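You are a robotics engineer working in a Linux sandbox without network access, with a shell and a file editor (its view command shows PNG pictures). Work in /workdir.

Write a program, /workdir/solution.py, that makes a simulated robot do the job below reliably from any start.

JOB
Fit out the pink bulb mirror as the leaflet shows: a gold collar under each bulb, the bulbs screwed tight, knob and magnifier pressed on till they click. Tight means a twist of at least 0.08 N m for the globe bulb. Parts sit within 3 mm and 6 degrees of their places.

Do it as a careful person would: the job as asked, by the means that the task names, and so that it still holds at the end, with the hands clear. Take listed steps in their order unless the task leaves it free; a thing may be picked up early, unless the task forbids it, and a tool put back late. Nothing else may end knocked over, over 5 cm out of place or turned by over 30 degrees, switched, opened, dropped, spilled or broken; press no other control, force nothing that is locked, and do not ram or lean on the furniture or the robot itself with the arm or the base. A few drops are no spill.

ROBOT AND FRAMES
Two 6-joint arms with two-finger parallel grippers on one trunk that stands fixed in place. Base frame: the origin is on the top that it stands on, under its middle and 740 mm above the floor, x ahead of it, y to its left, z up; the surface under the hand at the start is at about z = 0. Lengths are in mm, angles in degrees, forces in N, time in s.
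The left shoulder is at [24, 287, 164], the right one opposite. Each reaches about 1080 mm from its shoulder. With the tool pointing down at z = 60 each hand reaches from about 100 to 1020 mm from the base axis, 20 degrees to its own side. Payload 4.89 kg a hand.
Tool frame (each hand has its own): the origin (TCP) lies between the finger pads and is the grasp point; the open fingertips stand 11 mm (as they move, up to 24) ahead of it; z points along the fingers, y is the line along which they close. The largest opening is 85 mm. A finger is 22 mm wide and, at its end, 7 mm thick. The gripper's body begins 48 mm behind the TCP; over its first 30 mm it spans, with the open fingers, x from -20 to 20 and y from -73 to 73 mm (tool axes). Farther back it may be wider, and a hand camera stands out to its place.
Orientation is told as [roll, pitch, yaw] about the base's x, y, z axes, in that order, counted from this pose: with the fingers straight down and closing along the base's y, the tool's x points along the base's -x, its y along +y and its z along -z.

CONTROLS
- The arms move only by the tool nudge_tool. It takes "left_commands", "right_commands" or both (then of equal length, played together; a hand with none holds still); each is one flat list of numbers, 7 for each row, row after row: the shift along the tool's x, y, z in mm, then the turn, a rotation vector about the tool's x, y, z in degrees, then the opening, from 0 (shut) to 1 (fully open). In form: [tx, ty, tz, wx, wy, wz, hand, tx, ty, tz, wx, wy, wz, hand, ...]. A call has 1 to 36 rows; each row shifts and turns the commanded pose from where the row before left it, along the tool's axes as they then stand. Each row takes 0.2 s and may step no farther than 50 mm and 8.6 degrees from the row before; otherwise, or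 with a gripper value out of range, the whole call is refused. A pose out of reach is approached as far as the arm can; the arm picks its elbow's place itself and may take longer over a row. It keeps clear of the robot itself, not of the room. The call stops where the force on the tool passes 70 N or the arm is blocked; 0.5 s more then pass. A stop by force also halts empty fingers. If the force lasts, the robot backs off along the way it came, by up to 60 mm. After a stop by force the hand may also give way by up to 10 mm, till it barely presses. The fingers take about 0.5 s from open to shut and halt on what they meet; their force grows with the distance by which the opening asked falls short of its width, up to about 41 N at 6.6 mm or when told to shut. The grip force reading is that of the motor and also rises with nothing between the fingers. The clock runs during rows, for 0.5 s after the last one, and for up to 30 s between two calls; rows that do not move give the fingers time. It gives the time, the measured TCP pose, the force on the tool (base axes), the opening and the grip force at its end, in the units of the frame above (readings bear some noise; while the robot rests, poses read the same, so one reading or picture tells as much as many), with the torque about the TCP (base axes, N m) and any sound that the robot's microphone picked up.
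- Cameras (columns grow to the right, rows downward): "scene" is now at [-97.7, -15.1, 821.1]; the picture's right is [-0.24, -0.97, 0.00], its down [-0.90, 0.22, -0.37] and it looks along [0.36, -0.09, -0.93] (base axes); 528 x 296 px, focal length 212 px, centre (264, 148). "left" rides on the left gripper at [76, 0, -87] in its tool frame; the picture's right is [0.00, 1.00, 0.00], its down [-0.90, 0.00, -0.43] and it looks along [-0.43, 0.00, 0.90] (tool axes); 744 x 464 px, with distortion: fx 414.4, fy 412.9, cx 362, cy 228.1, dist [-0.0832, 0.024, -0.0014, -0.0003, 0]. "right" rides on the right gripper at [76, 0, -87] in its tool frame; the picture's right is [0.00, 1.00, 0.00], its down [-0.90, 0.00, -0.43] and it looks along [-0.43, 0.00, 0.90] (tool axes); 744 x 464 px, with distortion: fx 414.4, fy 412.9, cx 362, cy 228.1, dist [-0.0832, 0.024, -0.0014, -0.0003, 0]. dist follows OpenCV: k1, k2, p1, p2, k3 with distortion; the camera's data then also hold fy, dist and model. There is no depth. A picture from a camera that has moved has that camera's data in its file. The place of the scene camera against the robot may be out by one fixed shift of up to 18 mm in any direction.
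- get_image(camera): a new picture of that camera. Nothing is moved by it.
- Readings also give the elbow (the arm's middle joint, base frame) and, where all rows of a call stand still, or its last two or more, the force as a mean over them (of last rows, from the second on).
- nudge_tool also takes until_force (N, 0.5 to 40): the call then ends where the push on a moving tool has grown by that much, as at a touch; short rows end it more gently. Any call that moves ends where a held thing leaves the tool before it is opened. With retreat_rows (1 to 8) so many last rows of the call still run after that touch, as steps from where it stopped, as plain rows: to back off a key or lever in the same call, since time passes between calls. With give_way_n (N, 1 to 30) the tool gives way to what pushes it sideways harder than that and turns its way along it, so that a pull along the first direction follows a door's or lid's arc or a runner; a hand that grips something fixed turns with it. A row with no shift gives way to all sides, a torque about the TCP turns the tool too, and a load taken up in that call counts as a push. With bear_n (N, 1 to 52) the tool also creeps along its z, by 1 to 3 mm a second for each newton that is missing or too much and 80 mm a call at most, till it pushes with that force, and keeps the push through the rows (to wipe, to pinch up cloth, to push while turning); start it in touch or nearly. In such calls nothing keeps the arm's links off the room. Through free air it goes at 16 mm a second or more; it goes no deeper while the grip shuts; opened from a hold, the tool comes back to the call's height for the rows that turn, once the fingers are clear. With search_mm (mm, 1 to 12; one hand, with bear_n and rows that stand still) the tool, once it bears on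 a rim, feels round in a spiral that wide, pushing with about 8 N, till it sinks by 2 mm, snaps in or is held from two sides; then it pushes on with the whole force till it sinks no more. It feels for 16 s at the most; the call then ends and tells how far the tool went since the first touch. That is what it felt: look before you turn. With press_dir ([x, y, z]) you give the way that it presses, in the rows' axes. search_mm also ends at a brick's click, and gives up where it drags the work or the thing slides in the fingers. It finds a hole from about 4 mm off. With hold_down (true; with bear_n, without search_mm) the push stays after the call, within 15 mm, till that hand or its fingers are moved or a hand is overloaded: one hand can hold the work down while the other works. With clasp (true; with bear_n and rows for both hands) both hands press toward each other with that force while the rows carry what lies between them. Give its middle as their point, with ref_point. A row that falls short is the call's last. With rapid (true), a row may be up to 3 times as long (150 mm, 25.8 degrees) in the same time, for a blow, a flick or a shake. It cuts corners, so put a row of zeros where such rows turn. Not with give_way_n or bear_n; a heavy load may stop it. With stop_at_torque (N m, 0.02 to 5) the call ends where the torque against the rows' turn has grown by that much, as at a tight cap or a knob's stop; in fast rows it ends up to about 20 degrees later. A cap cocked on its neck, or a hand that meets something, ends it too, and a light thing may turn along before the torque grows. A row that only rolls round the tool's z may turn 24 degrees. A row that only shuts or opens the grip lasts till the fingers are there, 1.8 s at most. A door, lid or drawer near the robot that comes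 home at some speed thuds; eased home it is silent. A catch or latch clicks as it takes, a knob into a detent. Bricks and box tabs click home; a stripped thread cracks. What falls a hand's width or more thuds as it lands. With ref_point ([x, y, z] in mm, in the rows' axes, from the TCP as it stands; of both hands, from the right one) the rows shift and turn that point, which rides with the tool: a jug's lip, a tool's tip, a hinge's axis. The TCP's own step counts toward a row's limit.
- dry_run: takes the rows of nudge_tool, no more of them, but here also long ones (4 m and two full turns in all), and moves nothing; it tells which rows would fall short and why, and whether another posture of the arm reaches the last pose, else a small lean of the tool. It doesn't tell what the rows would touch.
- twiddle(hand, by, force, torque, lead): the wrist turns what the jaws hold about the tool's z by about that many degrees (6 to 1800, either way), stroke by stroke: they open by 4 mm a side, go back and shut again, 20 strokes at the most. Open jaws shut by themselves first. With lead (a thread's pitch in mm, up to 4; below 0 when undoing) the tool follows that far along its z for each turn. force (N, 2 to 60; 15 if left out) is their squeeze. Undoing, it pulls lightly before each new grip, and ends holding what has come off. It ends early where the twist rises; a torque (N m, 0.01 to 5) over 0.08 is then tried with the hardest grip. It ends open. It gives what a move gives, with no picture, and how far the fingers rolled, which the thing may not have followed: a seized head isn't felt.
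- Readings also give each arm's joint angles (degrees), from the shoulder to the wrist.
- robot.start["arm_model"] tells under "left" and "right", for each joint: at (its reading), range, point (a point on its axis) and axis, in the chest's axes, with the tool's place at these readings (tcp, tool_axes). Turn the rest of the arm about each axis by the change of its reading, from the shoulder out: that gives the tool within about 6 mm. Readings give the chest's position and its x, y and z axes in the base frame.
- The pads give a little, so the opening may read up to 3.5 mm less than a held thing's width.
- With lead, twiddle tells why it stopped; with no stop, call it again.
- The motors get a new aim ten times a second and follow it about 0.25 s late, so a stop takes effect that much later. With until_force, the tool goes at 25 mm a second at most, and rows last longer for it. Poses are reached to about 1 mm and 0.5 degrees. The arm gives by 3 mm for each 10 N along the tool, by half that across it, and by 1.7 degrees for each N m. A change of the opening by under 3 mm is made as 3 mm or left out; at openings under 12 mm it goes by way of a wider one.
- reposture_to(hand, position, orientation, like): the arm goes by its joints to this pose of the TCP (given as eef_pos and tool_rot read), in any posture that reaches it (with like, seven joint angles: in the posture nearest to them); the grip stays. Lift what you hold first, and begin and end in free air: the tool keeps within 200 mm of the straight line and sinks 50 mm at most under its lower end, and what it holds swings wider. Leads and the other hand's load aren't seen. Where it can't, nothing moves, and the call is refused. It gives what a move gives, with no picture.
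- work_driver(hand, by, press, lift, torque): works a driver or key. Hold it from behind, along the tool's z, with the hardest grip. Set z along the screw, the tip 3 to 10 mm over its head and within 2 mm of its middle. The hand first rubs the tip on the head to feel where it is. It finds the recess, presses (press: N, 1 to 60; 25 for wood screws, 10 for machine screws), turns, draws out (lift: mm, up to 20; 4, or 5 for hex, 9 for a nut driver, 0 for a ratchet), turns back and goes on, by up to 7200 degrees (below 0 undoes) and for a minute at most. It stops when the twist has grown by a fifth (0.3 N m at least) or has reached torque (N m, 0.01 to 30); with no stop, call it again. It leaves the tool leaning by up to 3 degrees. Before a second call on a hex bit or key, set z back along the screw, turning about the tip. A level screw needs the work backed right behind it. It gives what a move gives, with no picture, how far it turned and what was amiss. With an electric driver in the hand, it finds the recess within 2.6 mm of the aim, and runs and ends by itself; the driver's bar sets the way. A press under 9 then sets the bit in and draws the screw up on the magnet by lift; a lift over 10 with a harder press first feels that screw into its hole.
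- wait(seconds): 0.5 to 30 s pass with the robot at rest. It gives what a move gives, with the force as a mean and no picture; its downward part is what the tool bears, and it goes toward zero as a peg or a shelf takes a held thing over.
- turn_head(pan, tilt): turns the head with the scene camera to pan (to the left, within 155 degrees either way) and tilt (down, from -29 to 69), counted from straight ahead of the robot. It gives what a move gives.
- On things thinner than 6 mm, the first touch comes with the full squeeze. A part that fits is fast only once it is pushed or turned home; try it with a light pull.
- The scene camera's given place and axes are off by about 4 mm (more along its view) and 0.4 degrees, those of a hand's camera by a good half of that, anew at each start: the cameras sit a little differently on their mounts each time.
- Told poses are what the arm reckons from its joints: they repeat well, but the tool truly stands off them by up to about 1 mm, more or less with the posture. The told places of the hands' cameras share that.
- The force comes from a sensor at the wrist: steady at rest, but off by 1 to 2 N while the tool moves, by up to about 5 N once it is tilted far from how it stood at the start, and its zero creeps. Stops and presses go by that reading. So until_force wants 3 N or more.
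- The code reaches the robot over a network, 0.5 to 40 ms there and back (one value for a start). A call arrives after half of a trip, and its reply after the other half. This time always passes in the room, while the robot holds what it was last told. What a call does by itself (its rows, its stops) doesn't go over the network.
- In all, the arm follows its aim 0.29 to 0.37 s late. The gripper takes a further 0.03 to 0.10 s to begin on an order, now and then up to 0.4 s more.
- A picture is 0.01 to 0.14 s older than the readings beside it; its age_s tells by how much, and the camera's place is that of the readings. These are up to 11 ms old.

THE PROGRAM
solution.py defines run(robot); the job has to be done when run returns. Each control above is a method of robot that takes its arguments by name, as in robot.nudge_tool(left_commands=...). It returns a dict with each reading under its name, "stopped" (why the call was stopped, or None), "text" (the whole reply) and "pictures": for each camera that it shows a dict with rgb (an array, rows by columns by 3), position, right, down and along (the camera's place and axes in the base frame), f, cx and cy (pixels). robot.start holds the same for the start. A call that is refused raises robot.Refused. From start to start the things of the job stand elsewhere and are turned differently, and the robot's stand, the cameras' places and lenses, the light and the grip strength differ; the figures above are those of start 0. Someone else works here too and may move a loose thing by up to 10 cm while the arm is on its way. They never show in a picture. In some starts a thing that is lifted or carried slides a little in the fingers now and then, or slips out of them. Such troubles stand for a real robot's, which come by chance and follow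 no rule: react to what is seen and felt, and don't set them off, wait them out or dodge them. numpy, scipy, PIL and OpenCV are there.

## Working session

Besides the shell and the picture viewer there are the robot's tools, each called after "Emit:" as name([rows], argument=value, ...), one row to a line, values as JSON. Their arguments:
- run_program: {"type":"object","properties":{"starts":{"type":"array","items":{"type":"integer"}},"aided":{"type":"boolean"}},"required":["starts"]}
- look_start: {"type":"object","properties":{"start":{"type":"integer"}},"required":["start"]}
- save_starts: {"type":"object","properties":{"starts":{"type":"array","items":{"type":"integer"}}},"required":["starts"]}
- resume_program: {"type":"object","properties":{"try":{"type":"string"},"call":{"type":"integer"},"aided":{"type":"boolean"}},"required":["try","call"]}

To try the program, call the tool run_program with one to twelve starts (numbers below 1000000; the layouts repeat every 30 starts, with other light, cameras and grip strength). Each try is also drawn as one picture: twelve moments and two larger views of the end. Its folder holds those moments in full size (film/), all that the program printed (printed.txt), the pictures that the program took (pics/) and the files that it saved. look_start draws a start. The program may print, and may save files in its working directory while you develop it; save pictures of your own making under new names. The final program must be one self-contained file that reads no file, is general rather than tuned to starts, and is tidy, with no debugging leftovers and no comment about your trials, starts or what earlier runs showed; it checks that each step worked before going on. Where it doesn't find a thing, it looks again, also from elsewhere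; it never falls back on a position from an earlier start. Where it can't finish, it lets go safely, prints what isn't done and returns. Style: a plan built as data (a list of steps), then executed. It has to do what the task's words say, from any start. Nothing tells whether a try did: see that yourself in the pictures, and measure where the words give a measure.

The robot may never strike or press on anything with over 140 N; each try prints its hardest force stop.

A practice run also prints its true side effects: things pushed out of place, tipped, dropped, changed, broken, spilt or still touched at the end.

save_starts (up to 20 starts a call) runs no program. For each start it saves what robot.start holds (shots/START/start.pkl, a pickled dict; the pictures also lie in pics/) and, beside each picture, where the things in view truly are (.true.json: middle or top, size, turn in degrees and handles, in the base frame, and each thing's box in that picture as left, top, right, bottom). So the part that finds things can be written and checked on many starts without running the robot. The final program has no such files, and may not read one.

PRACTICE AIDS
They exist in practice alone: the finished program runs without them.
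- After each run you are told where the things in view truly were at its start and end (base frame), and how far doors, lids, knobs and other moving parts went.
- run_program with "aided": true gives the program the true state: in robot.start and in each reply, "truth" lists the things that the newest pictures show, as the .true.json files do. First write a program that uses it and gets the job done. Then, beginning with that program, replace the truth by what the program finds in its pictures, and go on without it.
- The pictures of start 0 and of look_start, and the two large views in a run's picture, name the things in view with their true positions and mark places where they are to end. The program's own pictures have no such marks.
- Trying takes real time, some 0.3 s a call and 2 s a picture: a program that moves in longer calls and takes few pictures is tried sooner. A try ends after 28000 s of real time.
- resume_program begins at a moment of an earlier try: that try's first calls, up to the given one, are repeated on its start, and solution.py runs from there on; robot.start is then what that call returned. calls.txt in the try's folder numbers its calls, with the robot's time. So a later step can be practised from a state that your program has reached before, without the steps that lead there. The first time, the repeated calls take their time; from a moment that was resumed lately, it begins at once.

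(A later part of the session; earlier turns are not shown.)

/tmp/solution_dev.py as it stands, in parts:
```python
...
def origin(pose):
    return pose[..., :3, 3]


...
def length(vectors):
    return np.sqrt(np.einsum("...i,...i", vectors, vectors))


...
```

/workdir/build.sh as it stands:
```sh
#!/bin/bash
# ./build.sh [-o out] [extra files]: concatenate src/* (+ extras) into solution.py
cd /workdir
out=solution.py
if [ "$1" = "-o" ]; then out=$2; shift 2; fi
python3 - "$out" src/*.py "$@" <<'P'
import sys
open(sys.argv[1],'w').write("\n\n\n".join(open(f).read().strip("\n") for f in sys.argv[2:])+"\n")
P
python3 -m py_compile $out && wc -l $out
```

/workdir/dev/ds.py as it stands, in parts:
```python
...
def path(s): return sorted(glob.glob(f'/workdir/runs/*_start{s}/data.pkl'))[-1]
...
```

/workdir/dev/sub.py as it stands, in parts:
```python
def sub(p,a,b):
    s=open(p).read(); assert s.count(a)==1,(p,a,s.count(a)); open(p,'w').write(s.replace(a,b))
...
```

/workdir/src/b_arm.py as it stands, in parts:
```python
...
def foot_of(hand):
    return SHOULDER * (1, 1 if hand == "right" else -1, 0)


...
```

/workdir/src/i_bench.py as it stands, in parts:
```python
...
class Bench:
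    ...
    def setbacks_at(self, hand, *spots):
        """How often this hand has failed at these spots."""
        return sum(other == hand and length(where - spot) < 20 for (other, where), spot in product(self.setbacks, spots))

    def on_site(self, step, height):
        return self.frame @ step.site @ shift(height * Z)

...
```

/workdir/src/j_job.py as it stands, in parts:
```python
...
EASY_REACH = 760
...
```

```bash
cd /workdir && cat src/h_rig.py src/i_bench.py
```

```text
# ------------------------------------------------------------------------------------------------
# Moving an arm
# ------------------------------------------------------------------------------------------------

ROW_STEP, FEELING_STEP, ROW_TURN, ROWS_A_CALL = 45, 2, 8, 34
TOUCH, BUMP = 5, 10
TRAVEL_FLOORS = (40, 70, 125, 200, 300)
TRAVEL_MARGIN, LINK_MARGIN, SELF_MARGIN = 12, 8, 34
GROUND = box(np.eye(4), (-2000, -2000, -100), (2000, 2000, 46))
DETOURS = np.random.default_rng(0).normal(0, (25, 20, 20, 20, 10, 20), (60, 6))
SIDESTEPS = np.r_[60 * circle(6), 130 * circle(8)] + 20 * Z
JOINT_EFFORT = np.array([1.5, 1.5, 1.5, 1, 1, 0.7])
NOTHING = np.zeros((0, 4))


class Trouble(Exception):
    """A step did not go as planned; the message tells what was seen or felt."""


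class Unreachable(Trouble):
    """The arm has no way to where it is needed."""


class Lost(Trouble):
    """A part isn't where it was left."""


class Arm:
    """One arm with its gripper and camera."""

    def __init__(self, robot, hand):
        self.robot, self.hand = robot, hand
        self.readings = robot.start
        self.asked = FULL_OPENING
        self.held = None
        self.mount = np.eye(4)
        self.calibrated = False
        self.heard = ""
        self.goal, self.shunned = None, []

    def read(self, name):
        return self.readings[f"{self.hand}_{name}"]

    @property
    def tool(self):
        roll, pitch, yaw = self.read("tool_rot")
        return shift(self.read("eef_pos")) @ turn(Z, yaw) @ turn(Y, pitch) @ turn(X, roll) @ DOWN

    @property
    def joints(self):
        return np.delete(self.read("joint angles"), 2)

    @property
    def opening(self):
        return float(np.clip(self.read("opening"), 0, FULL_OPENING))

    @property
    def has_dropped(self):
        return self.held is not None and self.opening < 10

    @property
    def load(self):
        return moved(self.held.pose, self.held.kind.shape.spheres) if self.held else NOTHING

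    def look(self):
        picture = self.robot.get_image(camera=self.hand)["pictures"][self.hand]
        return View(picture, self.tool, self.opening, self.mount)

    def commands(self, way, rest=0):
        """The rows that lead through these poses and then stand still for so many more."""
        poses = np.concatenate([[self.tool], way, np.repeat(way[-1:], rest, 0)])
        steps = inverse(poses[:-1]) @ poses[1:]
        rows = np.c_[origin(steps), turn_vector(steps), np.full(len(steps), self.asked / FULL_OPENING)]
        return {f"{self.hand}_commands": rows.round(4).ravel().tolist()}

    def send(self, way, rest=0, **options):
        """One call; gives why it was stopped, if it was."""
        self.readings = self.robot.nudge_tool(**self.commands(way, rest), **options)
        self.heard += str(self.readings.get("heard", ""))
        return self.readings["stopped"]

    def grip(self, opening):
        self.asked = float(opening)
        self.send(self.tool[None], rest=1)

    def follow(self, way, **options):
        """Go through free air, and make sure of having arrived."""
        for first in range(0, len(way), ROWS_A_CALL):
            leg = way[first:first + ROWS_A_CALL]
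            stopped = self.send(leg, rest=1, **options)
            miss = length(origin(self.tool) - origin(leg[-1]))
            if stopped or miss > 12 or length(turn_vector(inverse(self.tool) @ leg[-1])) > 3:
                raise Trouble(f"the {self.hand} hand ended {miss:.0f} mm off its way ({stopped or 'no stop'})")

    def move(self, goal):
        """Go a short way straight, among things: slowly, and only till something is met."""
        self.follow(straight(self.tool, goal, ROW_STEP), until_force=BUMP)

    def rise(self, height):
        """Go straight up, as far as the reach allows; after a press the arm first gives back its bend, so it may end lower."""
        way = straight(self.tool, shift(height * Z) @ self.tool, 20)
        way = way[joint_room(joints_for(self.hand, way)) > -15]
        stopped = len(way) and self.send(way, rest=1)
        if stopped:
            raise Trouble(f"the {self.hand} hand was stopped on its way up ({stopped})")

    def settle(self, goal):
        """Go straight to a pose and trim what is left."""
        self.move(goal)
        for _ in range(2):
            if length(origin(goal) - origin(self.tool)) > 0.7:
                self.move(goal)

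    def feel(self, goal, force):
        """Go straight and slowly toward a pose; gives why that ended early, if it did."""
        step = max(FEELING_STEP, length(origin(goal) - origin(self.tool)) / ROWS_A_CALL)
        return self.send(straight(self.tool, goal, step), rest=1, until_force=force)

    def reach(self, goal, what):
        """Feel the way to a pose beside something, and make sure of having got there."""
        if self.feel(goal, TOUCH):
            raise Trouble(f"the fingers touched something on their way to the {what}")
        if length(origin(goal) - origin(self.tool)) > 4:
            raise Unreachable(f"the {self.hand} hand doesn't get as far as the {what}")

    def press(self, force, **options):
        """Bear straight down with a force."""
        self.send(self.tool[None], rest=11, bear_n=force, press_dir=rotate(inverse(self.tool), -Z).tolist(), **options)

    def screw(self, torque, pitch):
        """Turn what is between the fingers; tells whether the twist rose to that torque."""
        for _ in range(3):
            self.readings = self.robot.twiddle(hand=self.hand, by=1500, force=15, torque=torque, lead=pitch)
            self.asked = self.opening
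            if self.readings["stopped"]:
                break
        return "rose to the torque" in str(self.readings["stopped"])

    def room(self, tools, obstacles, opening=None, load=None):
        """At each pose, the least gap of the arm to the obstacles, to itself and to the ends of its ranges."""
        joints = joints_for(self.hand, tools)
        spheres = np.r_[gripper(self.opening if opening is None else opening), self.load if load is None else load]
        gaps = np.nan_to_num(joint_room(joints), nan=-np.inf)
        able = gaps > -20
        if able.any():
            links = link_spheres(self.hand, joints[able])[:, len(LINKS[0]):]
            gaps[able] = np.min([gaps[able], self_clearance(joints[able]) - SELF_MARGIN, clearance(links, obstacles) - LINK_MARGIN,
                                 clearance(moved(tools[able], spheres), obstacles)], 0)
        return gaps

    def effort(self, tools):
        """How far the joints have to go to each pose."""
        way = length((joints_for(self.hand, tools) - self.joints) * JOINT_EFFORT)
        return np.nan_to_num(way, nan=np.inf)

    def raised(self, tools, floor):
        """The poses, lifted so that nothing of the hand or its load is below the floor."""
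        lowest = clearance(moved(tools, np.r_[gripper(self.opening), self.load]), [table])
        return shift(np.maximum(0, floor - lowest)[..., None] * Z) @ tools

    def swing(self, start, goal):
        """Poses along the joints' straight way from start (left out) to goal."""
        count = 1
        while True:
            tools = tool_at(self.hand, np.linspace(start, goal, count + 1))
            steps = inverse(tools[:-1]) @ tools[1:]
            excess = max(length(origin(steps)).max() / ROW_STEP, length(turn_vector(steps)).max() / ROW_TURN,
                         np.abs(goal - start).max() / count / 12)
            if excess <= 1:
                return tools[1:]
            count = max(count + 1, int(count * excess))

    def lifts(self, tool, obstacles):
        """The ways straight up from a pose, to various heights, on which the room doesn't run out."""
        tops = np.unique([self.raised(tool, floor) for floor in TRAVEL_FLOORS], axis=0)
        ways = [np.r_[[tool], straight(tool, top, ROW_STEP)] for top in tops]
        gaps = [self.room(way, obstacles) for way in ways]
        return [way for way, gap in zip(ways, gaps) if gap.min() > min(0, gap[0] - 2)]

    def is_clear(self, way, obstacles):
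        """Whether there is room all along a way; near its ends it may be as tight as they are."""
        gaps, gained = self.room(way, obstacles), 2 * np.arange(len(way)) - 2
        return (gaps > np.minimum(TRAVEL_MARGIN, np.minimum(gaps[0] + gained, gaps[-1] + gained[::-1]))).all()

    def ways_round(self, first, vias, last, obstacles):
        """The joints' stations by way of each via that has room, the shortest first."""
        vias = vias[np.isfinite(vias[:, 0])]
        vias = vias[self.room(tool_at(self.hand, vias), obstacles) > TRAVEL_MARGIN] if len(vias) else vias
        return [(first, via, last) for via in vias[np.argsort(length(vias - first) + length(vias - last))]]

    def crossings(self, ends, obstacles):
        """The joints' stations between pairs of raised poses: direct, with sidesteps that keep a load low, and far round."""
        pairs = [(end, *joints_for(self.hand, np.array([way[-1] for way in end]))) for end in ends]
        for end, first, last in pairs:
            yield end, (first, last)
            if self.held:
                vias = joints_for(self.hand, shift(SIDESTEPS) @ tool_at(self.hand, (first + last) / 2))
                yield from product([end], self.ways_round(first, vias, last, obstacles)[:4])
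        for end, first, last in pairs[::4]:
            vias = np.r_[[READY], np.linspace(first, last, len(DETOURS)) + DETOURS]
            yield from product([end], self.ways_round(first, vias, last, obstacles)[:20])

    def route(self, goal, obstacles):
        """A clear way to the goal, or None: straight up, across by the joints, and straight down."""
        def tightness(ends):
            gaps = self.room(np.array([way[-1] for way in ends]), aloft)
            return np.maximum(0, TRAVEL_MARGIN - gaps).sum() + 0.01 * sum(origin(way[-1])[2] for way in ends)

        aloft = obstacles + [GROUND]
        ends = sorted(product(self.lifts(self.tool, obstacles), self.lifts(goal, obstacles)), key=tightness)
        for (up, down), stations in self.crossings(ends, aloft):
            across = np.concatenate([up[-1:]] + [self.swing(*pair) for pair in zip(stations, stations[1:])])
            if self.is_clear(across, aloft):
                return np.r_[up[1:], across, down[::-1]]
        return None

    def allowed(self, way, onward):
        """Whether the robot itself would go this way to its end, and on through a few more poses."""
        stations = np.r_[way[np.unique(np.linspace(0, len(way) - 1, ROWS_A_CALL - len(onward)).round().astype(int))], onward]
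        return f"{self.hand} hand would fall short" not in self.robot.dry_run(**self.commands(stations))

    def shun_goal(self):
        """Something went wrong at the last goal, so goals like it come last from now on."""
        self.shunned += [] if self.goal is None else [self.goal]
        self.goal = None

    def travel(self, goals, obstacles, costs=0, onward=None):
        """Go to the cheapest goal that has a clear way, and from which its onward poses are in reach."""
        gaps = self.room(goals, obstacles)
        costs = costs + self.effort(goals) + np.where(gaps > 1, 20 * np.maximum(0, TRAVEL_MARGIN - gaps), np.inf)
        for shunned in self.shunned:
            costs += 500 * ((np.abs(goals[:, :3, 1] @ shunned[:3, 1]) > 0.85) & (length(origin(goals) - origin(shunned)) < 40))
        for index in np.argsort(costs)[:min(20, np.isfinite(costs).sum())]:
            way = self.route(goals[index], obstacles)
            if way is not None and self.allowed(way, (goals if onward is None else onward)[index].reshape(-1, 4, 4)):
                self.goal = goals[index]
                self.follow(way)
                return index
        raise Unreachable(f"the {self.hand} hand finds no clear way")

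    def look_at(self, spot, distance, obstacles, slant=0, unlike=()):
        """Take a picture of a spot, as nearly at that slant and as unlike those views as can be."""
        yaws, slants = grid(np.arange(-180, 180, 15), (0, 13, 26, 40))
        tools = shift(spot) @ upright(yaws, CAMERA_LEAN - slants) @ shift(-CAMERA - distance * CAMERA_SIGHT)
        sights = moved(tools, beads(CAMERA, CAMERA + (distance - 50) * CAMERA_SIGHT, 15))
        costs = 8 * np.abs(slants - slant) + 1000 * (clearance(sights, obstacles) < 0)
        for view in unlike:
            costs += 10 * np.maximum(0, 80 - length(turn_vector(inverse(view.tool) @ tools)))
        self.travel(tools, obstacles, costs)
        return self.look()
# ------------------------------------------------------------------------------------------------
# What is known of the table, and where there is room for the fingers
# ------------------------------------------------------------------------------------------------

TIP_CLEARANCE = 2.0
UNSEEN_LEAFLET = box(np.eye(4), (440, -400, 0), (760, 400, 270))
NEIGHBOURS_FRONT, NEIGHBOURS_SIDE = 450, 460


class Bench:
    """Where things were last seen. mounted gives, for each step whose part is on the frame, its height."""

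    def __init__(self):
        self.frame = self.first_frame = self.rack = self.leaflet = None
        self.kinds, self.loose, self.mounted = list(KINDS), [], {}
        self.overviews, self.clutter = [], np.zeros((0, 3))
        self.setbacks = []

    def setbacks_at(self, hand, *spots):
        """How often this hand has failed at these spots."""
        return sum(other == hand and length(where - spot) < 20 for (other, where), spot in product(self.setbacks, spots))

    def on_site(self, step, height):
        return self.frame @ step.site @ shift(height * Z)

    def mounted_parts(self, but=None):
        return [Part(step.kind, self.on_site(step, height)) for step, height in self.mounted.items() if step is not but]

    def on_frame(self):
        """What hides parts of the frame. A socket can't be told from the bulb in it, so it counts as hidden."""
        return [drum(part.pose, GLOBE + 1, -52, GLOBE + 1) if part.kind is BULB else part.solid for part in self.mounted_parts()]

    def supports(self, but=None):
        """What a part may lie on besides the table."""
        placed = [shape.solids(pose) for shape, pose in ((FRAME, self.frame), (RACK, self.rack)) if pose is not None]
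        return sum(placed, [part.solid for part in self.mounted_parts(but)])

    def blockers(self):
        """What may hide a loose part from a camera."""
        return self.supports() + HEAD_POLE + ([] if self.leaflet is None else LEAFLET.solids(self.leaflet))

    def keep_out(self):
        """The leaflet, the window behind it, and the leaflets of the workplaces on either side."""
        if self.leaflet is None:
            return [UNSEEN_LEAFLET]
        left, right = (max([NEIGHBOURS_SIDE] + [side * part.middle[1] + 110 for part in self.loose]) for side in (1, -1))
        leaning = shift(NEIGHBOURS_FRONT * X) @ LEAFLET_LEAN
        return [box(self.leaflet @ LEAFLET_LEAN, (0, -212, 0), (150, 212, 303)),
                box(self.leaflet, (0, -212, 0), (200, 212, 4)), box(self.leaflet, (200, -2000, 0), (900, 2000, 2000)),
                box(leaning, (0, left, 0), (150, 2000, 303)), box(leaning, (0, -2000, 0), (150, -right, 303))]

    def things(self, hand, but=None):
        """All that stands on the table around an arm."""
        return (robot_around(hand) + self.keep_out() + self.supports()
                + [part.solid for part in self.loose if part is not but])

    def beside_frame(self):
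        rack = [] if self.rack is None else RACK.solids(self.rack)
        return HEAD_POLE + self.keep_out() + rack + [part.solid for part in self.loose if origin(part.pose)[2] < FRAME_TOP - 1]

    def obstacles(self, hand):
        return [table] + self.things(hand)

    def find(self, views, near=None):
        """Note the loose parts that the views show, in the place of those that were thought to be there."""
        found = [part for part in find_parts(self.kinds, views, self.supports(), self.blockers(), near)
                 if all(length((part.middle - other.middle)[:2]) > 22 for other in self.mounted_parts())]
        self.loose = found + [old for old in self.loose if all(length((old.middle - new.middle)[:2]) > 28 for new in found)]
        return found

    def note_fall(self, kind):
        """From now on such a part may be found upside down."""
        if kind in OVERTURNED and OVERTURNED[kind] not in self.kinds:
            self.kinds.append(OVERTURNED[kind])

    def note_clutter(self, hand):
        """Note where the overviews show no bare table although nothing known is there."""
        x, y = grid(np.arange(60, 700, 8), np.arange(-500, 501, 8))
        points = np.c_[x, y, 0 * x + 8]
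        marked = points[np.min([view.steepness(points) for view in self.overviews], 0) > 3 * FAINT_EDGE]
        self.clutter = marked[clearance(np.c_[marked, 0 * marked[:, 0]][:, None], self.things(hand)) > 20]

    def free_spots(self, hand, near):
        """Bare spots of the table with room around them, the best first."""
        x, y = grid(np.arange(125, 601, 15), np.arange(-405, 406, 15))
        spots = np.c_[x, y, 0 * x]
        gaps = np.minimum(clearance(np.c_[spots + 3 * Z, 0 * x][:, None], self.things(hand)),
                          length(spots[:, None] - self.clutter).min(1, initial=np.inf))
        costs = length(spots - near) + 15 * np.maximum(0, 90 - gaps)
        best = []
        for index in np.argsort(costs):
            if gaps[index] > 45 and all(length(spots[index] - spot) > 25 for spot in best):
                best.append(spots[index])
        return best


@dataclass
class Grasps:
    """Tool poses that take hold of a part where it is so wide, and what speaks against each."""
    tools: np.ndarray
    costs: np.ndarray
    width: float


def by_the_rim(part, pitches=(0, -10, 10)):
    width = 2 * part.kind.shape.radius
    yaws, pitches = grid(np.arange(0, 360, 7.5), pitches)
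    sines = np.sin(np.radians(pitches))
    tips = turn(Z, yaws) @ shift(np.c_[-6 * sines, 0 * sines, TIP_CLEARANCE + 11 * np.abs(sines)])
    return Grasps(part.pose @ tips @ upright(0, pitches) @ shift(-fingertip(width) * Z), 15 * np.abs(pitches), width)


def by_the_rim_aslant(part):
    return by_the_rim(part, (-17, 17, -24, 24))


def by_the_globe(part, slants=(28, 36, 44, 52), twists=(0, -18, 18, -36, 36)):
    """The usual slants and twists leave the cap in the camera's sight, and room to set it in a socket."""
    spins, slants, twists, depths = grid(np.arange(0, 360, 15), slants, twists, (10, 16))
    tools = part.pose @ upright(spins, -slants) @ turn(Z, twists) @ shift(np.outer(-depths, Z))
    return Grasps(tools, 4 * np.abs(slants - 36) + 4 * np.abs(wrapped(twists)) + 20 * (depths - 10), 2 * GLOBE)


def by_the_globe_anyhow(part):
    return by_the_globe(part, (20, 45, 70, 95), np.arange(0, 360, 20))


def by_the_cap(part):
    spins, slants, twists = grid(np.arange(0, 360, 10), (60, 70, 80, 90), (0, 180))
    tools = part.pose @ shift(-46.5 * Z) @ upright(spins, -slants) @ turn(Z, twists) @ shift((3 - fingertip(14)) * Z)
    return Grasps(tools, 2 * twists, 14)


# The ways to take a part, best first: the grasps, the play on each side of it, and the least gap to other things.
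FLAT_WAYS = [(by_the_rim, 7, 4), (by_the_rim, 4, 1.5), (by_the_rim_aslant, 4, 1.5)]
BULB_WAYS = [(by_the_globe, 7, 4), (by_the_globe, 4, 2.5), (by_the_globe_anyhow, 5, 3), (by_the_cap, 5, 3),
             (by_the_globe_anyhow, 3, 1), (by_the_cap, 3, 1)]


def usable_grasps(way, part, arm, bench):
    """Those grasps of one way that this arm has room for."""
    make, play, least_gap = way
    grasps, things = make(part), bench.things(arm.hand, but=part)
    opening, tilts = grasps.width + 2 * play, angle_between(axis_of(grasps.tools), -Z)
    tools, costs = grasps.tools[tilts < 60], (grasps.costs + 2 * tilts)[tilts < 60]
    kept = ((clearance(moved(tools, gripper(grasps.width)), [table]) > 0.5 * TIP_CLEARANCE)
            & (clearance(moved(tools, gripper(opening)), [part.solid]) > 0.5 * play))
    for lift in (0, 20, 40):
        tools, costs = tools[kept], costs[kept]
        gaps = arm.room(shift(lift * Z) @ tools, things, opening, NOTHING)
        kept, costs = gaps > least_gap, costs + 25 * np.maximum(0, 12 - gaps)
    return Grasps(tools[kept], costs[kept], grasps.width)
```

```bash
cd /workdir && sed -n 1,260p src/j_job.py
```

```text
# ------------------------------------------------------------------------------------------------
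# The job
# ------------------------------------------------------------------------------------------------

START_HEIGHT, SURVEY_DISTANCE = 400, 450
SURVEY_SPOTS = np.array([(300, 0, 0), (300, 300, 0), (540, 300, 0), (540, -300, 0), (260, -300, 0), (90, -200, 0), (90, 150, 0)])
SURVEY_SHIFTS = np.array([(0, 0, 0), (0, 0, 0), (70, -90, 0), (70, 90, 0)])
PRESS_FORCES = (32, 45)
PITCH, TIGHT, GRIP_OVER_GLOBE = 2.8, 0.2, 8
POLE_ROOM, FARTHEST_SLIDE = 58, 34
EASY_REACH = 760
STEEP = 52
TRIES, LOOKS = 8, 8


class Fitter:
    """Does the steps of the plan with one arm at a time."""

    def __init__(self, robot):
        self.robot, self.bench = robot, Bench()
        self.arms = {hand: Arm(robot, hand) for hand in OTHER}
        self.arm = self.arms["left"]
        self.searches = 0

    # Getting about

    @property
    def obstacles(self):
        return self.bench.obstacles(self.arm.hand)

    def look_at(self, spot, distance, **options):
        return self.arm.look_at(spot, distance, self.obstacles, **options)

    def start(self):
        for arm, joints in ((self.arms[OTHER[self.arm.hand]], STOWED), (self.arm, READY)):
            arm.rise(max(1, START_HEIGHT - origin(arm.tool)[2]))
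            arm.follow(arm.swing(arm.joints, joints))

    def stand_clear(self):
        self.arm.travel(tool_at(self.arm.hand, READY)[None], self.obstacles)

    def use(self, hand):
        """Stow the working arm and bring out the other, if that is the one asked for."""
        if hand != self.arm.hand:
            self.stand_clear()
            self.arm.follow(self.arm.swing(self.arm.joints, STOWED))
            self.arm = self.arms[hand]
            self.arm.follow(self.arm.swing(self.arm.joints, READY))
        if not self.arm.calibrated:
            self.calibrate()

    # Looking

    def overlook(self):
        """Pictures of the whole table, each time from other places."""
        side = (1, 1 if self.arm.hand == "left" else -1, 1)
        views = []
        for spot in SURVEY_SPOTS * side + SURVEY_SHIFTS[self.searches % len(SURVEY_SHIFTS)]:
            earlier = [view for view in self.bench.overviews if length((view.eye - spot)[:2]) < 130]
            with suppress(Unreachable):
                views.append(self.look_at(spot, SURVEY_DISTANCE, unlike=earlier))
        if not views:
            raise Trouble("the table can't be looked over")
        self.searches += 1
        self.bench.overviews = views
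        return views

    def get_bearings(self):
        """Find the frame, the leaflet, the rack and the loose parts."""
        views = self.overlook()
        frame = hunt(FRAME, shift((300, 0, 0)), views[:1], (135, 180, 180))
        if frame.support < FAIR_SUPPORT:
            frame = hunt(FRAME, shift((300, 0, 0)), views, (180, 270, 180))
        leaflet = hunt(LEAFLET, shift((510, 0, 0)), views, (90, 225, 14.4))
        if min(frame.support, leaflet.support) < POOR_SUPPORT:
            raise Trouble("the mirror frame and its leaflet aren't both seen")
        self.bench.frame = self.bench.first_frame = frame.pose
        self.bench.leaflet = leaflet.pose
        self.locate_rack(views)
        self.calibrate()
        for view in views:
            view.remount(self.arm.mount)
        self.bench.leaflet = fit(LEAFLET, leaflet.pose, views, (5, 5, 0, 0, 0, 3)).pose
        self.locate_rack(views)
        self.bench.find(views)
        self.bench.note_clutter(self.arm.hand)

    def calibrate(self):
        """Find how the hand camera sits on its mount, from views of the frame from far and near."""
        bench, views = self.bench, []
        pose, blockers = bench.frame, bench.on_frame()
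        for spots, distance in (([np.zeros(3)] * 3, 330), ([origin(where) for where in SOCKETS[::2]], 210)):
            earlier = len(views)
            for spot in spots:
                views.append(self.look_at(place(pose, spot + SOCKET_TOP * Z), distance, unlike=views[earlier:]))
            result = fit(FRAME, pose, views, (5, 5, 0, 0, 0, 3), (10, 8, 6, 4, 3, 2, 1.5, 1.5), blockers,
                         mount_slack=(5, 5, 5, 0.5, 0.5, 0.5))
            if result.support < FAIR_SUPPORT:
                self.hunt_frame()
                raise Trouble("the frame isn't seen where it was")
            pose, self.arm.mount = result.pose, inverse(views[0].told) @ views[0].camera
        bench.frame, self.arm.calibrated = pose, True

    def locate_rack(self, views):
        """The rack is only something to keep clear of, so the job goes on if there is none."""
        bench, result = self.bench, Fit(None, 0.0)
        if bench.rack is not None:
            result = fit(RACK, bench.rack, views, (5, 5, 0, 0, 0, 3))
        for side in (-1, 1):
            if result.support < FAIR_SUPPORT:
                hunted = hunt(RACK, shift((330, 250 * side, 0)), views, (135, 180, 90))
                result = max(result, hunted, key=lambda one: one.support)
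        if result.support > LEAST_SUPPORT:
            bench.rack = result.pose

    def hunt_frame(self):
        """Find the frame again after it has been moved."""
        self.arm.shun_goal()
        views = []
        for _ in range(2):
            views.append(self.look_at(origin(self.bench.frame), SURVEY_DISTANCE, unlike=views))
        result = hunt(FRAME, self.bench.frame, views, (126, 126, 54), self.bench.on_frame())
        if result.support > POOR_SUPPORT:
            self.bench.frame = result.pose

    def locate_frame(self, views):
        """The frame slides easily, so it is measured anew wherever its place matters."""
        arm, bench = self.arm, self.bench
        blockers = bench.on_frame() + [part.solid for part in bench.loose]
        if arm.held:
            blockers.append(arm.held.kind.shape.solid(arm.tool @ arm.held.pose))
        result = refit(FRAME, around(bench.frame, (6, 6, 0, 0, 0, 0)), views, (4, 4, 0, 0, 0, 2), blockers)
        if result.support < (FAIR_SUPPORT if length(origin(result.pose) - origin(bench.frame)) > 3 else LEAST_SUPPORT):
            self.hunt_frame()
            raise Trouble("the frame isn't seen where it was")
        bench.frame = result.pose

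    def survey(self):
        views = self.overlook()
        self.locate_frame(views)
        self.locate_rack(views)
        self.bench.find(views)
        self.bench.note_clutter(self.arm.hand)

    def inspect(self, part):
        """Look closely at where a part was seen; gives it as it lies now, or None if it isn't there."""
        views = []
        for distance in (250, 200, 320):
            with suppress(Unreachable):
                views += [self.look_at(part.middle, distance, slant=26, unlike=views)] if len(views) < 2 else []
        self.bench.loose.remove(part)
        if not views:
            raise Unreachable(f"the {self.arm.hand} hand gets no look at the {part.kind.name}")
        found = [other for other in self.bench.find(views, near=(part.middle, 130))
                 if other.kind is part.kind and length((other.middle - part.middle)[:2]) < 40]
        nearest = min(found, key=lambda other: length(other.middle - part.middle), default=None)
        if nearest and nearest.support < FAIR_SUPPORT:
            self.bench.loose.remove(nearest)
            return None
        return nearest

    def confirm(self, step, view, highest):
        """Make sure that a step's part is on its site, and no higher than this. It counts as gone only if the peg shows bare."""
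        bench = self.bench
        self.locate_frame([view])
        site, others = bench.on_site(step, 0), bench.supports(but=step)
        starts = around(bench.on_site(step, bench.mounted[step]), (0, 0, 10, 0, 0, 0))
        result = refit(GLOBE_SHAPE if step.kind is BULB else step.kind.shape, starts, [view], (1, 1, 4, 0, 0, 0), others)
        aside, height = length((origin(result.pose) - origin(site))[:2]), origin(result.pose)[2]
        if result.support < FAIR_SUPPORT or aside > 7 or height < step.home - 3:
            if fit(step.peg, site, [view], (1, 1, 0, 0, 0, 0), blockers=others).support > max(FAIR_SUPPORT, result.support + 0.2):
                del bench.mounted[step]
                raise Lost(f"the {step.kind.name} isn't on its site")
            raise Trouble(f"the {step.kind.name} can't be made out on its site")
        bench.mounted[step] = height
        if height > highest:
            raise Trouble(f"the {step.kind.name} stands {height - step.home:.1f} mm too high")

    def make_room(self):
        """Slide the frame a little if a socket is so near the head's pole that the fingers can't turn there."""
        arm, bench = self.arm, self.bench
        x, y = grid(*[np.arange(-FARTHEST_SLIDE, FARTHEST_SLIDE + 1, 2)] * 2)
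        poses = shift(np.c_[x, y, 0 * x][np.hypot(x, y) <= FARTHEST_SLIDE]) @ bench.first_frame
        room = clearance(moved(poses, np.array([(*origin(socket)[:2], 95, 0) for socket in SOCKETS])), HEAD_POLE)
        rim = oblong((-150, -135), (150, 135), 15, 12)[0]
        gaps = clearance(moved(poses, np.c_[rim, 0 * rim[:, 0]]), bench.beside_frame())
        ways = origin(poses) - origin(bench.frame)
        way = ways[np.argmin(length(ways) + 10 * np.maximum(0, POLE_ROOM - room) + 4 * np.maximum(0, 10 - gaps))]
        if length(way) < 8 or room[np.argmin(length(ways))] > POLE_ROOM - 5:
            return
        handles = [place(bench.frame, origin(socket)) for socket in SOCKETS]
        handle = max(handles, key=lambda spot: abs((spot - origin(bench.frame)) @ unit(way)) + 0.5 * spot[0])
        arm.grip(42)
        self.over(handle + (FRAME_TOP + 5 + fingertip(26)) * Z, 42)
        before = bench.frame
        self.locate_frame([arm.look()])
        self.come_down(place(bench.frame @ inverse(before), handle) + (FRAME_TOP + 5 + fingertip(26)) * Z, "socket")
        arm.grip(0)
        arm.feel(shift(way) @ arm.tool, 25)
        self.let_go()
        bench.frame = shift(way) @ bench.frame
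        self.hunt_frame()

    # Fetching a part

    def choose(self, step, parts, fresh):
        """The part to take next, the hand and the way; the last two are None if there is no way to any."""
        def drawbacks(option):
            way, hand, part = option
            setbacks = self.bench.setbacks_at(hand, part.middle, origin(self.bench.on_site(step, 0)))
            far = length(part.middle - foot_of(hand)) > EASY_REACH
            return setbacks // 2, ways.index(way), far, part is not fresh, hand != self.arm.hand, -part.support

        ways = BULB_WAYS if step.kind is BULB else FLAT_WAYS
        for way, hand, part in sorted(product(ways, self.arms, parts), key=drawbacks):
            if len(usable_grasps(way, part, self.arms[hand], self.bench).tools):
                return part, hand, way
        return next((part for part in parts if part is not fresh), fresh), None, None

    def pick(self, step):
        """Take a part for this step, right after a close look at it. With none in sight, the arms search in turn."""
        fresh, searcher = None, self.arm.hand
        for _ in range(LOOKS):
            parts = [part for part in self.bench.loose if part.kind in (step.kind, OVERTURNED.get(step.kind))]
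            if not parts:
                self.use(searcher)
                self.survey()
                searcher = OTHER[searcher]
                continue
            part, hand, way = self.choose(step, parts, fresh)
            if part is fresh and hand is None:
                break
            try:
                if part is fresh and hand == self.arm.hand:
                    return self.take(part, way)
                self.use(hand or min(self.arms, key=lambda one: abs(length(part.middle - foot_of(one)) - 500)))
                fresh = self.inspect(part)
            except Trouble as trouble:
                self.bench.setbacks += [(self.arm.hand, part.middle)] * (2 if isinstance(trouble, Unreachable) else 1)
                raise
        raise Trouble(f"no {step.kind.name} is found that there is room to take")

    def take(self, part, way):
        arm, bench = self.arm, self.bench
        grasps = usable_grasps(way, part, arm, bench)
        arm.grip(grasps.width + 2 * way[1])
        goal = grasps.tools[arm.travel(shift(40 * Z) @ grasps.tools, self.obstacles, grasps.costs, grasps.tools)]
        seen = fit(part.kind.shape, part.pose, [arm.look()], (1.5, 1.5, 0, 0, 0, 0), blockers=bench.blockers())
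        if seen.support < LEAST_SUPPORT:
            raise Trouble(f"the {part.kind.name} isn't seen where it was")
        goal = shift(origin(seen.pose) - origin(part.pose)) @ goal
        arm.settle(shift(30 * Z) @ goal)
        arm.reach(goal, part.kind.name)
        self.lift(Part(part.kind, seen.pose), grasps.width)
        bench.loose.remove(part)

    def lift(self, part, width):
        """Shut the fingers on the part between them and rise with it."""
        arm = self.arm
        arm.grip(0)
```

```bash
cd /workdir && sed -n 260,520p src/j_job.py; cat dev/log.py
```

```text
        arm.grip(0)
        if abs(arm.opening - width) > 3.5:
            raise Trouble(f"the fingers shut to {arm.opening:.1f} mm on the {part.kind.name}, not to {width:.0f} mm")
        arm.held, arm.heard = Part(part.kind, inverse(arm.tool) @ part.pose), ""
        arm.rise(40)

    def let_go(self):
        arm = self.arm
        arm.grip(min(arm.opening + 12, FULL_OPENING))
        arm.held = None
        arm.rise(45)
        arm.grip(FULL_OPENING)

    def put_down(self, lying, pitches):
        """Bring the held part down, lying like this, on a free spot where the tool can take it at these pitches."""
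        arm, held, things = self.arm, self.arm.held, self.bench.things(self.arm.hand)
        spun = lying @ turn(Z, np.arange(360)) @ inverse(held.pose)
        release = arm.raised(spun[np.argmin(axis_of(spun)[:, 2] - 0.01 * spun[:, 1, 1])], 0)
        later = np.r_[[release], shift(origin(release)) @ upright(0, pitches)]
        for least_gap, spot in product((15, 5), self.bench.free_spots(arm.hand, origin(arm.tool))):
            places = shift(spot) @ turn(Z, np.arange(0, 360, 15))
            gaps = np.min([arm.room(places @ tool, things, 2 * held.kind.shape.radius + 14, NOTHING) for tool in later], 0)
            with suppress(Unreachable):
                costs = np.where(gaps > least_gap, 10 * np.maximum(0, 40 - gaps), np.inf)
                chosen = places[arm.travel(shift(20 * Z) @ places @ release, self.obstacles, costs, places[:, None] @ later)]
                arm.feel(shift(-2 * Z) @ chosen @ release, TOUCH)
                return chosen
        raise Trouble(f"there is no free spot for the {held.kind.name}")

    def lay_down(self):
        """Leave the held part where it is easy to take."""
        held = self.arm.held
        self.put_down(*((shift((15, 0, GLOBE)) @ BULB_LYING, [36]) if held.kind is BULB else (np.eye(4), [0])))
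        self.bench.loose.append(Part(held.kind, self.arm.tool @ held.pose))
        self.let_go()

    def turn_over(self, kind):
        """Leave an overturned part the right way up, by two quarter turns; between them it stands on its edge."""
        arm = self.arm
        flat = self.put_down(np.eye(4), np.linspace(STEEP, STEEP - 90, 3))
        before, after = flat @ shift(kind.shape.radius * Z) @ turn(Y, [-90, 90]) @ shift(-kind.shape.top / 2 * Z)
        for part, pitch, goal in ((Part(arm.held.kind, flat), STEEP, before), (Part(kind, after), STEEP - 90, flat)):
            grasps = by_the_rim(part, [pitch])
            arm.grip(grasps.width + 5)
            arm.held = None
            arm.follow(arm.raised(straight(arm.tool, grasps.tools[0], ROW_STEP), TIP_CLEARANCE), until_force=BUMP)
            self.lift(part, grasps.width)
            arm.move(shift(20 * Z) @ goal @ inverse(arm.held.pose))
            arm.feel(shift(-2 * Z) @ goal @ inverse(arm.held.pose), TOUCH)
        self.bench.loose.append(Part(kind, flat))
        self.let_go()

    # Setting it on its site

    def placings(self, step, poses):
        """The tool poses that put the held part at these poses, or as near as the fingertips allow, and their costs."""
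        arm, things = self.arm, self.bench.things(self.arm.hand)
        tools = arm.raised(poses @ inverse(arm.held.pose), FRAME_TOP)
        gaps = [arm.room(shift(lift * Z) @ tools, things, arm.opening + 12, NOTHING) for lift in (4, 20, 40)]
        usable = (np.min(gaps, 0) > 3) & (origin(tools @ arm.held.pose)[:, 2] - step.rest < step.depth - 3)
        if step.kind is BULB:
            usable &= -axis_of(arm.held.pose)[0] > 0.15
        return tools, np.where(usable, 20 * np.maximum(0, 25 - np.min(gaps[1:], 0)), np.inf)

    def aim(self, step):
        """Look at the part in the fingers and at its peg; gives the tool's goal, or None if this hold won't do."""
        arm, bench = self.arm, self.bench
        for _ in range(2):
            tools, costs = self.placings(step, bench.on_site(step, step.rest) @ turn(Z, np.arange(0, 360, 10)))
            if not np.isfinite(costs).any():
                break
            lift, aside = (30, 0) if step.kind is BULB else (55, 35)
            sightings = shift(lift * Z) @ np.r_[tools @ shift(-aside * X), shift(lift * Z) @ tools]
            arm.travel(sightings, self.obstacles, np.r_[costs, costs + 400], np.r_[tools, tools])
            view = arm.look()
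            held = fit_held(arm.held, view)
            if held.support < FAIR_SUPPORT:
                continue
            arm.held = held
            self.locate_frame([view])
            peg = fit(step.peg, bench.on_site(step, 0), [view], (0.3, 0.3, 0, 0, 0, 0), (2, 1.5), bench.supports())
            pose = levelled(arm.tool @ held.pose, Z, origin(peg.pose) + step.rest * Z)
            (goal,), (cost,) = self.placings(step, pose[None])
            if np.isfinite(cost):
                return goal
        return None

    def set_on(self, step):
        arm, goal = self.arm, None
        with suppress(Unreachable):
            goal = self.aim(step)
        if goal is None:
            self.bench.setbacks.append((arm.hand, origin(self.bench.on_site(step, 0))))
            return self.lay_down()
        over_peg = shift((step.depth + 5 + step.rest - origin(goal @ arm.held.pose)[2]) * Z) @ goal
        arm.move(shift(12 * Z) @ over_peg)
        arm.settle(over_peg)
        touched = arm.feel(shift(-4 * Z) @ goal, TOUCH)
        if touched and (origin(arm.tool) - origin(goal))[2] > 2.5 and not arm.has_dropped:
            arm.press(10, search_mm=5)
        short = (origin(arm.tool) - origin(goal))[2]
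        if short > 2.5 or arm.has_dropped or (step.kind is BULB and not touched):
            raise Trouble(f"the {step.kind.name} didn't go onto its site: the hand ended {short:.1f} mm over its goal")
        self.bench.mounted[step] = step.rest
        return self.let_go()

    # Making it fast

    def over(self, spot, opening):
        """Bring the tool, pointing down, over a spot, turned so that it has most room to come down there."""
        tools = shift(spot) @ upright(np.arange(0, 360, 10.0))
        others = [distance for distance in self.obstacles if distance(spot - fingertip(opening) * Z) > 8]
        gaps = self.arm.room(tools, others, opening)
        self.arm.travel(shift(50 * Z) @ tools, self.obstacles, np.where(gaps > 3, 30 * np.maximum(0, 25 - gaps), np.inf), tools)

    def come_down(self, spot, what):
        goal = levelled(self.arm.tool, -Z, spot)
        self.arm.settle(shift(35 * Z) @ goal)
        self.arm.reach(goal, what)

    def check_seat(self, step, tolerance=2.5):
        view = self.look_at(origin(self.bench.on_site(step, step.home + step.kind.rim[1])), 170, slant=26)
        self.confirm(step, view, step.home + tolerance)

    def press_home(self, step):
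        """Press on the part with the shut fingertips till it clicks."""
        arm, bench, reach = self.arm, self.bench, step.kind.shape.top + fingertip(0)
        self.over(origin(bench.on_site(step, step.rest + reach)), 0)
        self.confirm(step, arm.look(), step.rest + step.depth)
        arm.grip(0)
        arm.settle(levelled(arm.tool, -Z, origin(bench.on_site(step, bench.mounted[step] + reach + 4))))
        for force in PRESS_FORCES:
            arm.press(force)
            if "snap" in arm.heard:
                break
        arm.rise(65)
        arm.grip(FULL_OPENING)
        self.check_seat(step, 2.5 if "snap" in arm.heard else 0.6)

    def screw_tight(self, step):
        arm, bench, opening = self.arm, self.bench, 2 * GLOBE + 16
        self.over(origin(bench.on_site(step, step.home + GRIP_OVER_GLOBE)), opening)
        self.confirm(step, arm.look(), step.rest + 6)
        arm.grip(opening)
        self.come_down(origin(bench.on_site(step, bench.mounted[step] + GRIP_OVER_GLOBE)), "bulb")
        tight = arm.screw(TIGHT, PITCH)
        arm.rise(55)
        arm.grip(FULL_OPENING)
        self.check_seat(step)
        if not tight:
            raise Trouble("the bulb isn't tight yet")

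    # The steps as a whole

    def back_off(self):
        """Get the hand clear after a trouble."""
        arm = self.arm
        if arm.has_dropped:
            self.bench.note_fall(arm.held.kind)
        if arm.held and not arm.has_dropped:
            arm.rise(max(1, origin(arm.raised(arm.tool, 70) - arm.tool)[2]))
        elif origin(arm.tool)[2] < 150:
            self.let_go()
        else:
            arm.held = None
            arm.grip(FULL_OPENING)

    def attempt(self, name, action):
        """Try an action till it works, looking the table over whenever a part has gone astray."""
        astray = False
        for _ in range(TRIES):
            try:
                if astray:
                    self.survey()
                astray = False
                return action()
            except (Trouble, self.robot.Refused) as trouble:
                print(f"{name}: {trouble}")
                self.arm.shun_goal()
                astray |= isinstance(trouble, Lost) or self.arm.has_dropped
                with suppress(Trouble, self.robot.Refused):
                    self.back_off()
        raise Trouble(f"{name}: given up")

    def carry_out(self, step):
        """Fetch, set on and fasten. A part that falls right over its site counts as being there till a look tells."""
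        bench = self.bench
        for _ in range(5):
            if step in bench.mounted:
                return step.fasten(self, step)
            if not self.arm.held:
                self.pick(step)
            if self.arm.held.kind is not step.kind:
                self.turn_over(step.kind)
                continue
            try:
                self.set_on(step)
            except Trouble:
                if self.arm.has_dropped and length(origin(self.arm.tool - bench.on_site(step, 0))[:2]) < 50:
                    bench.mounted[step] = step.rest
                raise
        raise Trouble(f"the {step.kind.name} can't be held so that it goes onto its site")

    def finish(self):
        """Let go of what is still held, on a free spot or else right below the hand, and get clear."""
        arm = self.arm
        with suppress(Trouble, self.robot.Refused):
            if arm.held:
                self.lay_down()
        with suppress(Trouble, self.robot.Refused):
            if arm.held:
                arm.feel(arm.raised(shift(-origin(arm.tool)[2] * Z) @ arm.tool, 0), TOUCH)
                self.let_go()
            self.stand_clear()


@dataclass(frozen=True, eq=False)
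class Step:
    """A part to go on a peg at a site of the frame. Its origin comes to rest at one height and ends home at another."""
    name: str
    kind: Kind
    site: np.ndarray
    peg: Turned
    rest: float
    home: float
    fasten: Callable

    @property
    def depth(self):
        """How far part and peg overlap at rest."""
        return self.peg.top - self.rest - self.kind.shape.profile[:, 1].min()


PLAN = [
    *(Step(f"collar {number}", COLLAR, socket, SOCKET_SHAPE, 28, 28, Fitter.check_seat) for number, socket in enumerate(SOCKETS, 1)),
    Step("knob", KNOB, SHAFT, SHAFT_SHAPE, 32.3, 31, Fitter.press_home),
    Step("magnifier", MAGNIFIER, STUD, STUD_SHAPE, 32.3, 31, Fitter.press_home),
    *(Step(f"bulb {number}", BULB, socket, SOCKET_SHAPE, 93.5, 85, Fitter.screw_tight) for number, socket in enumerate(SOCKETS, 1)),
]


def run(robot):
    fitter, undone = Fitter(robot), list(PLAN)
    try:
        fitter.start()
        fitter.attempt("first look", fitter.get_bearings)
        fitter.attempt("making room", fitter.make_room)
        while undone:
            fitter.attempt(undone[0].name, partial(fitter.carry_out, undone[0]))
            undone.pop(0)
    except (Trouble, robot.Refused) as trouble:
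        print(trouble)
    fitter.finish()
    print("Not done: " + ", ".join(step.name for step in undone) if undone else "The mirror is fitted out.")
import pickle as _pk, time as _tm, sys as _sys, builtins as _bi, traceback as _tb
_L=open('log.txt','w',buffering=1); _st=dict(clock=0,n=0,truth=[],calls=0)
def _log(*a): _bi.print('[%4d %6.1f p%d]'%(_st['calls'],_st['clock'],_st['n']),*a,file=_L)
def print(*a): _log('PRINT',*a); _bi.print('[%.0f]'%_st['clock'],*a)
np.set_printoptions(precision=1,suppress=True,linewidth=200)
class _R:
    def __init__(s,r): s.r=r; s.start=r.start; s.Refused=r.Refused
    def __getattr__(s,n):
        f=getattr(s.r,n)
        def g(**k):
            o=f(**k); _st['calls']+=1
            if isinstance(o,dict):
                _st['clock']=o.get('clock',_st['clock']) or _st['clock']
                if n=='get_image': _st['truth']=o.get('truth',[])
                h='left' if 'left_commands' in k or k.get('hand')=='left' else 'right'
                extra={a:b for a,b in o.items() if not a.startswith(('left','right','chest','head','clock','text','stopped','pictures','truth','arm_model','stops so far','every row'))}
                if n=='dry_run':
                    if h+' hand would fall short' in o: _log('   dry',str(o[h+' hand would fall short'])[:170])
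                elif n!='get_image' and (o.get('stopped') or extra or len(k)>1):
                    _log('  ',n,h,{a:b for a,b in k.items() if 'commands' not in a and a not in('press_dir','hand')},o[h+'_eef_pos'],'F',o[h+'_contact_force'],'op',o[h+'_opening'],(o.get('stopped') or '')[:50],extra or '')
            return o
        return g
def _look(self):
    p=dict(self.robot.get_image(camera=self.hand)['pictures'][self.hand]); v=View(p,self.tool,self.opening,self.mount)
    _st['n']+=1; v.n=_st['n']; p['rgb']=cv2.imencode('.png',p['rgb'])[1]
    _pk.dump(dict(tag='',hand=self.hand,tool=self.tool,opening=self.opening,picture=p,truth=_st['truth'],mount=self.mount,held=self.held and (self.held.kind.name,self.held.pose),bench=_dump()),open('v%03d.pkl'%v.n,'wb'))
    return v
Arm.look=_look
def _dump():
    b=_st['f'].bench
    return dict(frame=b.frame,rack=b.rack,leaflet=b.leaflet,loose=[(p.kind.name,p.pose,p.support) for p in b.loose],mounted={s.name:h for s,h in b.mounted.items()},clutter=b.clutter)
_N={'collar':'bulb collar','knob':'dimmer knob','magnifier':'round magnifier','bulb':'globe bulb'}
def _err(kind,pose):
    c=place(pose,(0,0,{'bulb':-16.5,'knob':9.7}.get(kind.name.split()[-1],7)))
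    ts=[t for t in _st['truth'] if t['name']==_N[kind.name.split()[-1]]]
    if not ts: return ''
    t=min(ts,key=lambda t:length(c-t['centre'])); return 'err %s tilt %.0f/%s'%(c-t['centre'],angle_between(axis_of(pose),Z),t.get('tilt'))
def _s(x):
    if isinstance(x,list) and len(x)>12: return '[%d]'%len(x)
    if isinstance(x,Part): return '%s@%s/%.2f'%(x.kind.name,x.middle.round(),x.support)
    if isinstance(x,(Step,Kind)): return x.name
    if isinstance(x,(tuple,list)): return '('+' '.join(_s(y) for y in x)+')'
    if isinstance(x,View): return 'v%d'%x.n
    if callable(x): return getattr(x,'__name__','f')
    return str(x)
def _wrap(cls,name,after=None):
    f=getattr(cls,name)
    def g(self,*a,**k):
        t=_tm.process_time(); name!='choose' and _log(name,*[_s(x) for x in a])
        r=f(self,*a,**k)
        if r is not None or after: _log(' ->',name,_s(r) if r is not None else '',after(self,r,*a) if after else '','cpu %.1f'%(_tm.process_time()-t))
        return r
    g.__name__=name; setattr(cls,name,g)
_wrap(Fitter,'use'); _wrap(Fitter,'make_room',lambda s,r:'%s -> %s'%(origin(s.bench.first_frame),origin(s.bench.frame))); _wrap(Fitter,'take',lambda s,r,*a:'op %.1f axis %s'%(s.arm.opening,axis_of(s.arm.held.pose)*10)); _wrap(Fitter,'lay_down'); _wrap(Fitter,'turn_over'); _wrap(Fitter,'set_on'); _wrap(Fitter,'choose'); _wrap(Fitter,'back_off'); _wrap(Fitter,'hunt_frame')
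_wrap(Fitter,'inspect',lambda s,r,*a:_err(r.kind,r.pose) if r else 'GONE')
for _n in('get_bearings','survey'): _wrap(Fitter,_n,lambda s,r:_s(s.bench.loose)+' rack %s leaflet %s'%(s.bench.rack is not None and origin(s.bench.rack),origin(s.bench.leaflet)))
_wrap(Fitter,'calibrate',lambda s,r:'%s %s'%(origin(s.arm.mount),turn_vector(s.arm.mount)))
_wrap(Fitter,'confirm',lambda s,r,st,*a:'h %.1f %s'%(s.bench.mounted[st],_err(st.kind,s.bench.on_site(st,s.bench.mounted[st]))))
_tr=Arm.travel
def _travel(self,goals,obstacles,costs=0,onward=None):
    try: return _tr(self,goals,obstacles,costs,onward)
    except Unreachable:
        if np.isfinite(costs).any():
            _st['u']=_st.get('u',0)+1; _log('   unreachable u%d'%_st['u'])
            _pk.dump(dict(hand=self.hand,tool=self.tool,opening=self.opening,mount=self.mount,held=self.held and (self.held.kind.name,self.held.pose),bench=_dump(),goals=goals,costs=costs),open('u%03d.pkl'%_st['u'],'wb'))
        raise
Arm.travel=_travel
_refit=refit
def refit(shape,pose,views,*a,**k):
    r=_refit(shape,pose,views,*a,**k); _log('     refit','FRAME' if shape is FRAME else 'part',origin(r.pose)-origin(pose[0]),'s %.2f'%r.support); return r
_fh=fit_held
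def fit_held(part,view):
    r=_fh(part,view); _log('   held',origin(r.pose),'moved',origin(r.pose)-origin(part.pose),'%.1f deg'%angle_between(axis_of(r.pose),axis_of(part.pose)),'s %.2f'%r.support,_err(r.kind,view.tool@r.pose)); return r
_init=Fitter.__init__
def _i(self,robot): _init(self,robot); _st['f']=self
Fitter.__init__=_i
_run=run
def run(robot):
    t=_tm.time()
    try: _run(_R(robot))
    except Exception: _log(_tb.format_exc()); _bi.print('CRASH',_tb.format_exc()[-300:])
    _log('END real %.0f cpu %.0f'%(_tm.time()-t,_tm.process_time()))
```

```bash
cd /workdir && cat dev/sub.py && python3 - <<'P'
import sys; sys.path.insert(0,'dev')
from sub import sub
sub('src/j_job.py','''            setbacks = self.bench.setbacks_at(hand, part.middle, origin(self.bench.on_site(step, 0)))
            far = length(part.middle - foot_of(hand)) > EASY_REACH
            return setbacks // 2, ways.index(way), far, part is not fresh, hand != self.arm.hand, -part.support
''','''            taking, setting = (self.bench.setbacks_at(hand, spot) for spot in (part.middle, origin(self.bench.on_site(step, 0))))
            turn_of_way = (ways.index(way) - taking // 2) % len(ways)
            far = length(part.middle - foot_of(hand)) > EASY_REACH
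            return (taking + setting) // 2, turn_of_way, far, part is not fresh, hand != self.arm.hand, -part.support
''')
sub('src/j_job.py','''        """The part to take next, the hand and the way; the last two are None if there is no way to any."""''',
'''        """The part to take next, the hand and the way; the last two are None if there is no way to any.

        After setbacks, other parts and the other hand come first, and then the next way.
        """''')
sub('src/i_bench.py','''    def setbacks_at(self, hand, *spots):
        """How often this hand has failed at these spots."""
        return sum(other == hand and length(where - spot) < 20 for (other, where), spot in product(self.setbacks, spots))
''','''    def setbacks_at(self, hand, spot):
        """How often this hand has failed at this spot."""
        return sum(other == hand and length(where - spot) < 20 for other, where in self.setbacks)
''')
P
./build.sh dev/log.py
```

```text
def sub(p,a,b):
    s=open(p).read(); assert s.count(a)==1,(p,a,s.count(a)); open(p,'w').write(s.replace(a,b))
def between(p,a,b):
    s=open(p).read(); i=s.index(a); return s[i:s.index(b,i)]
1877 solution.py
```

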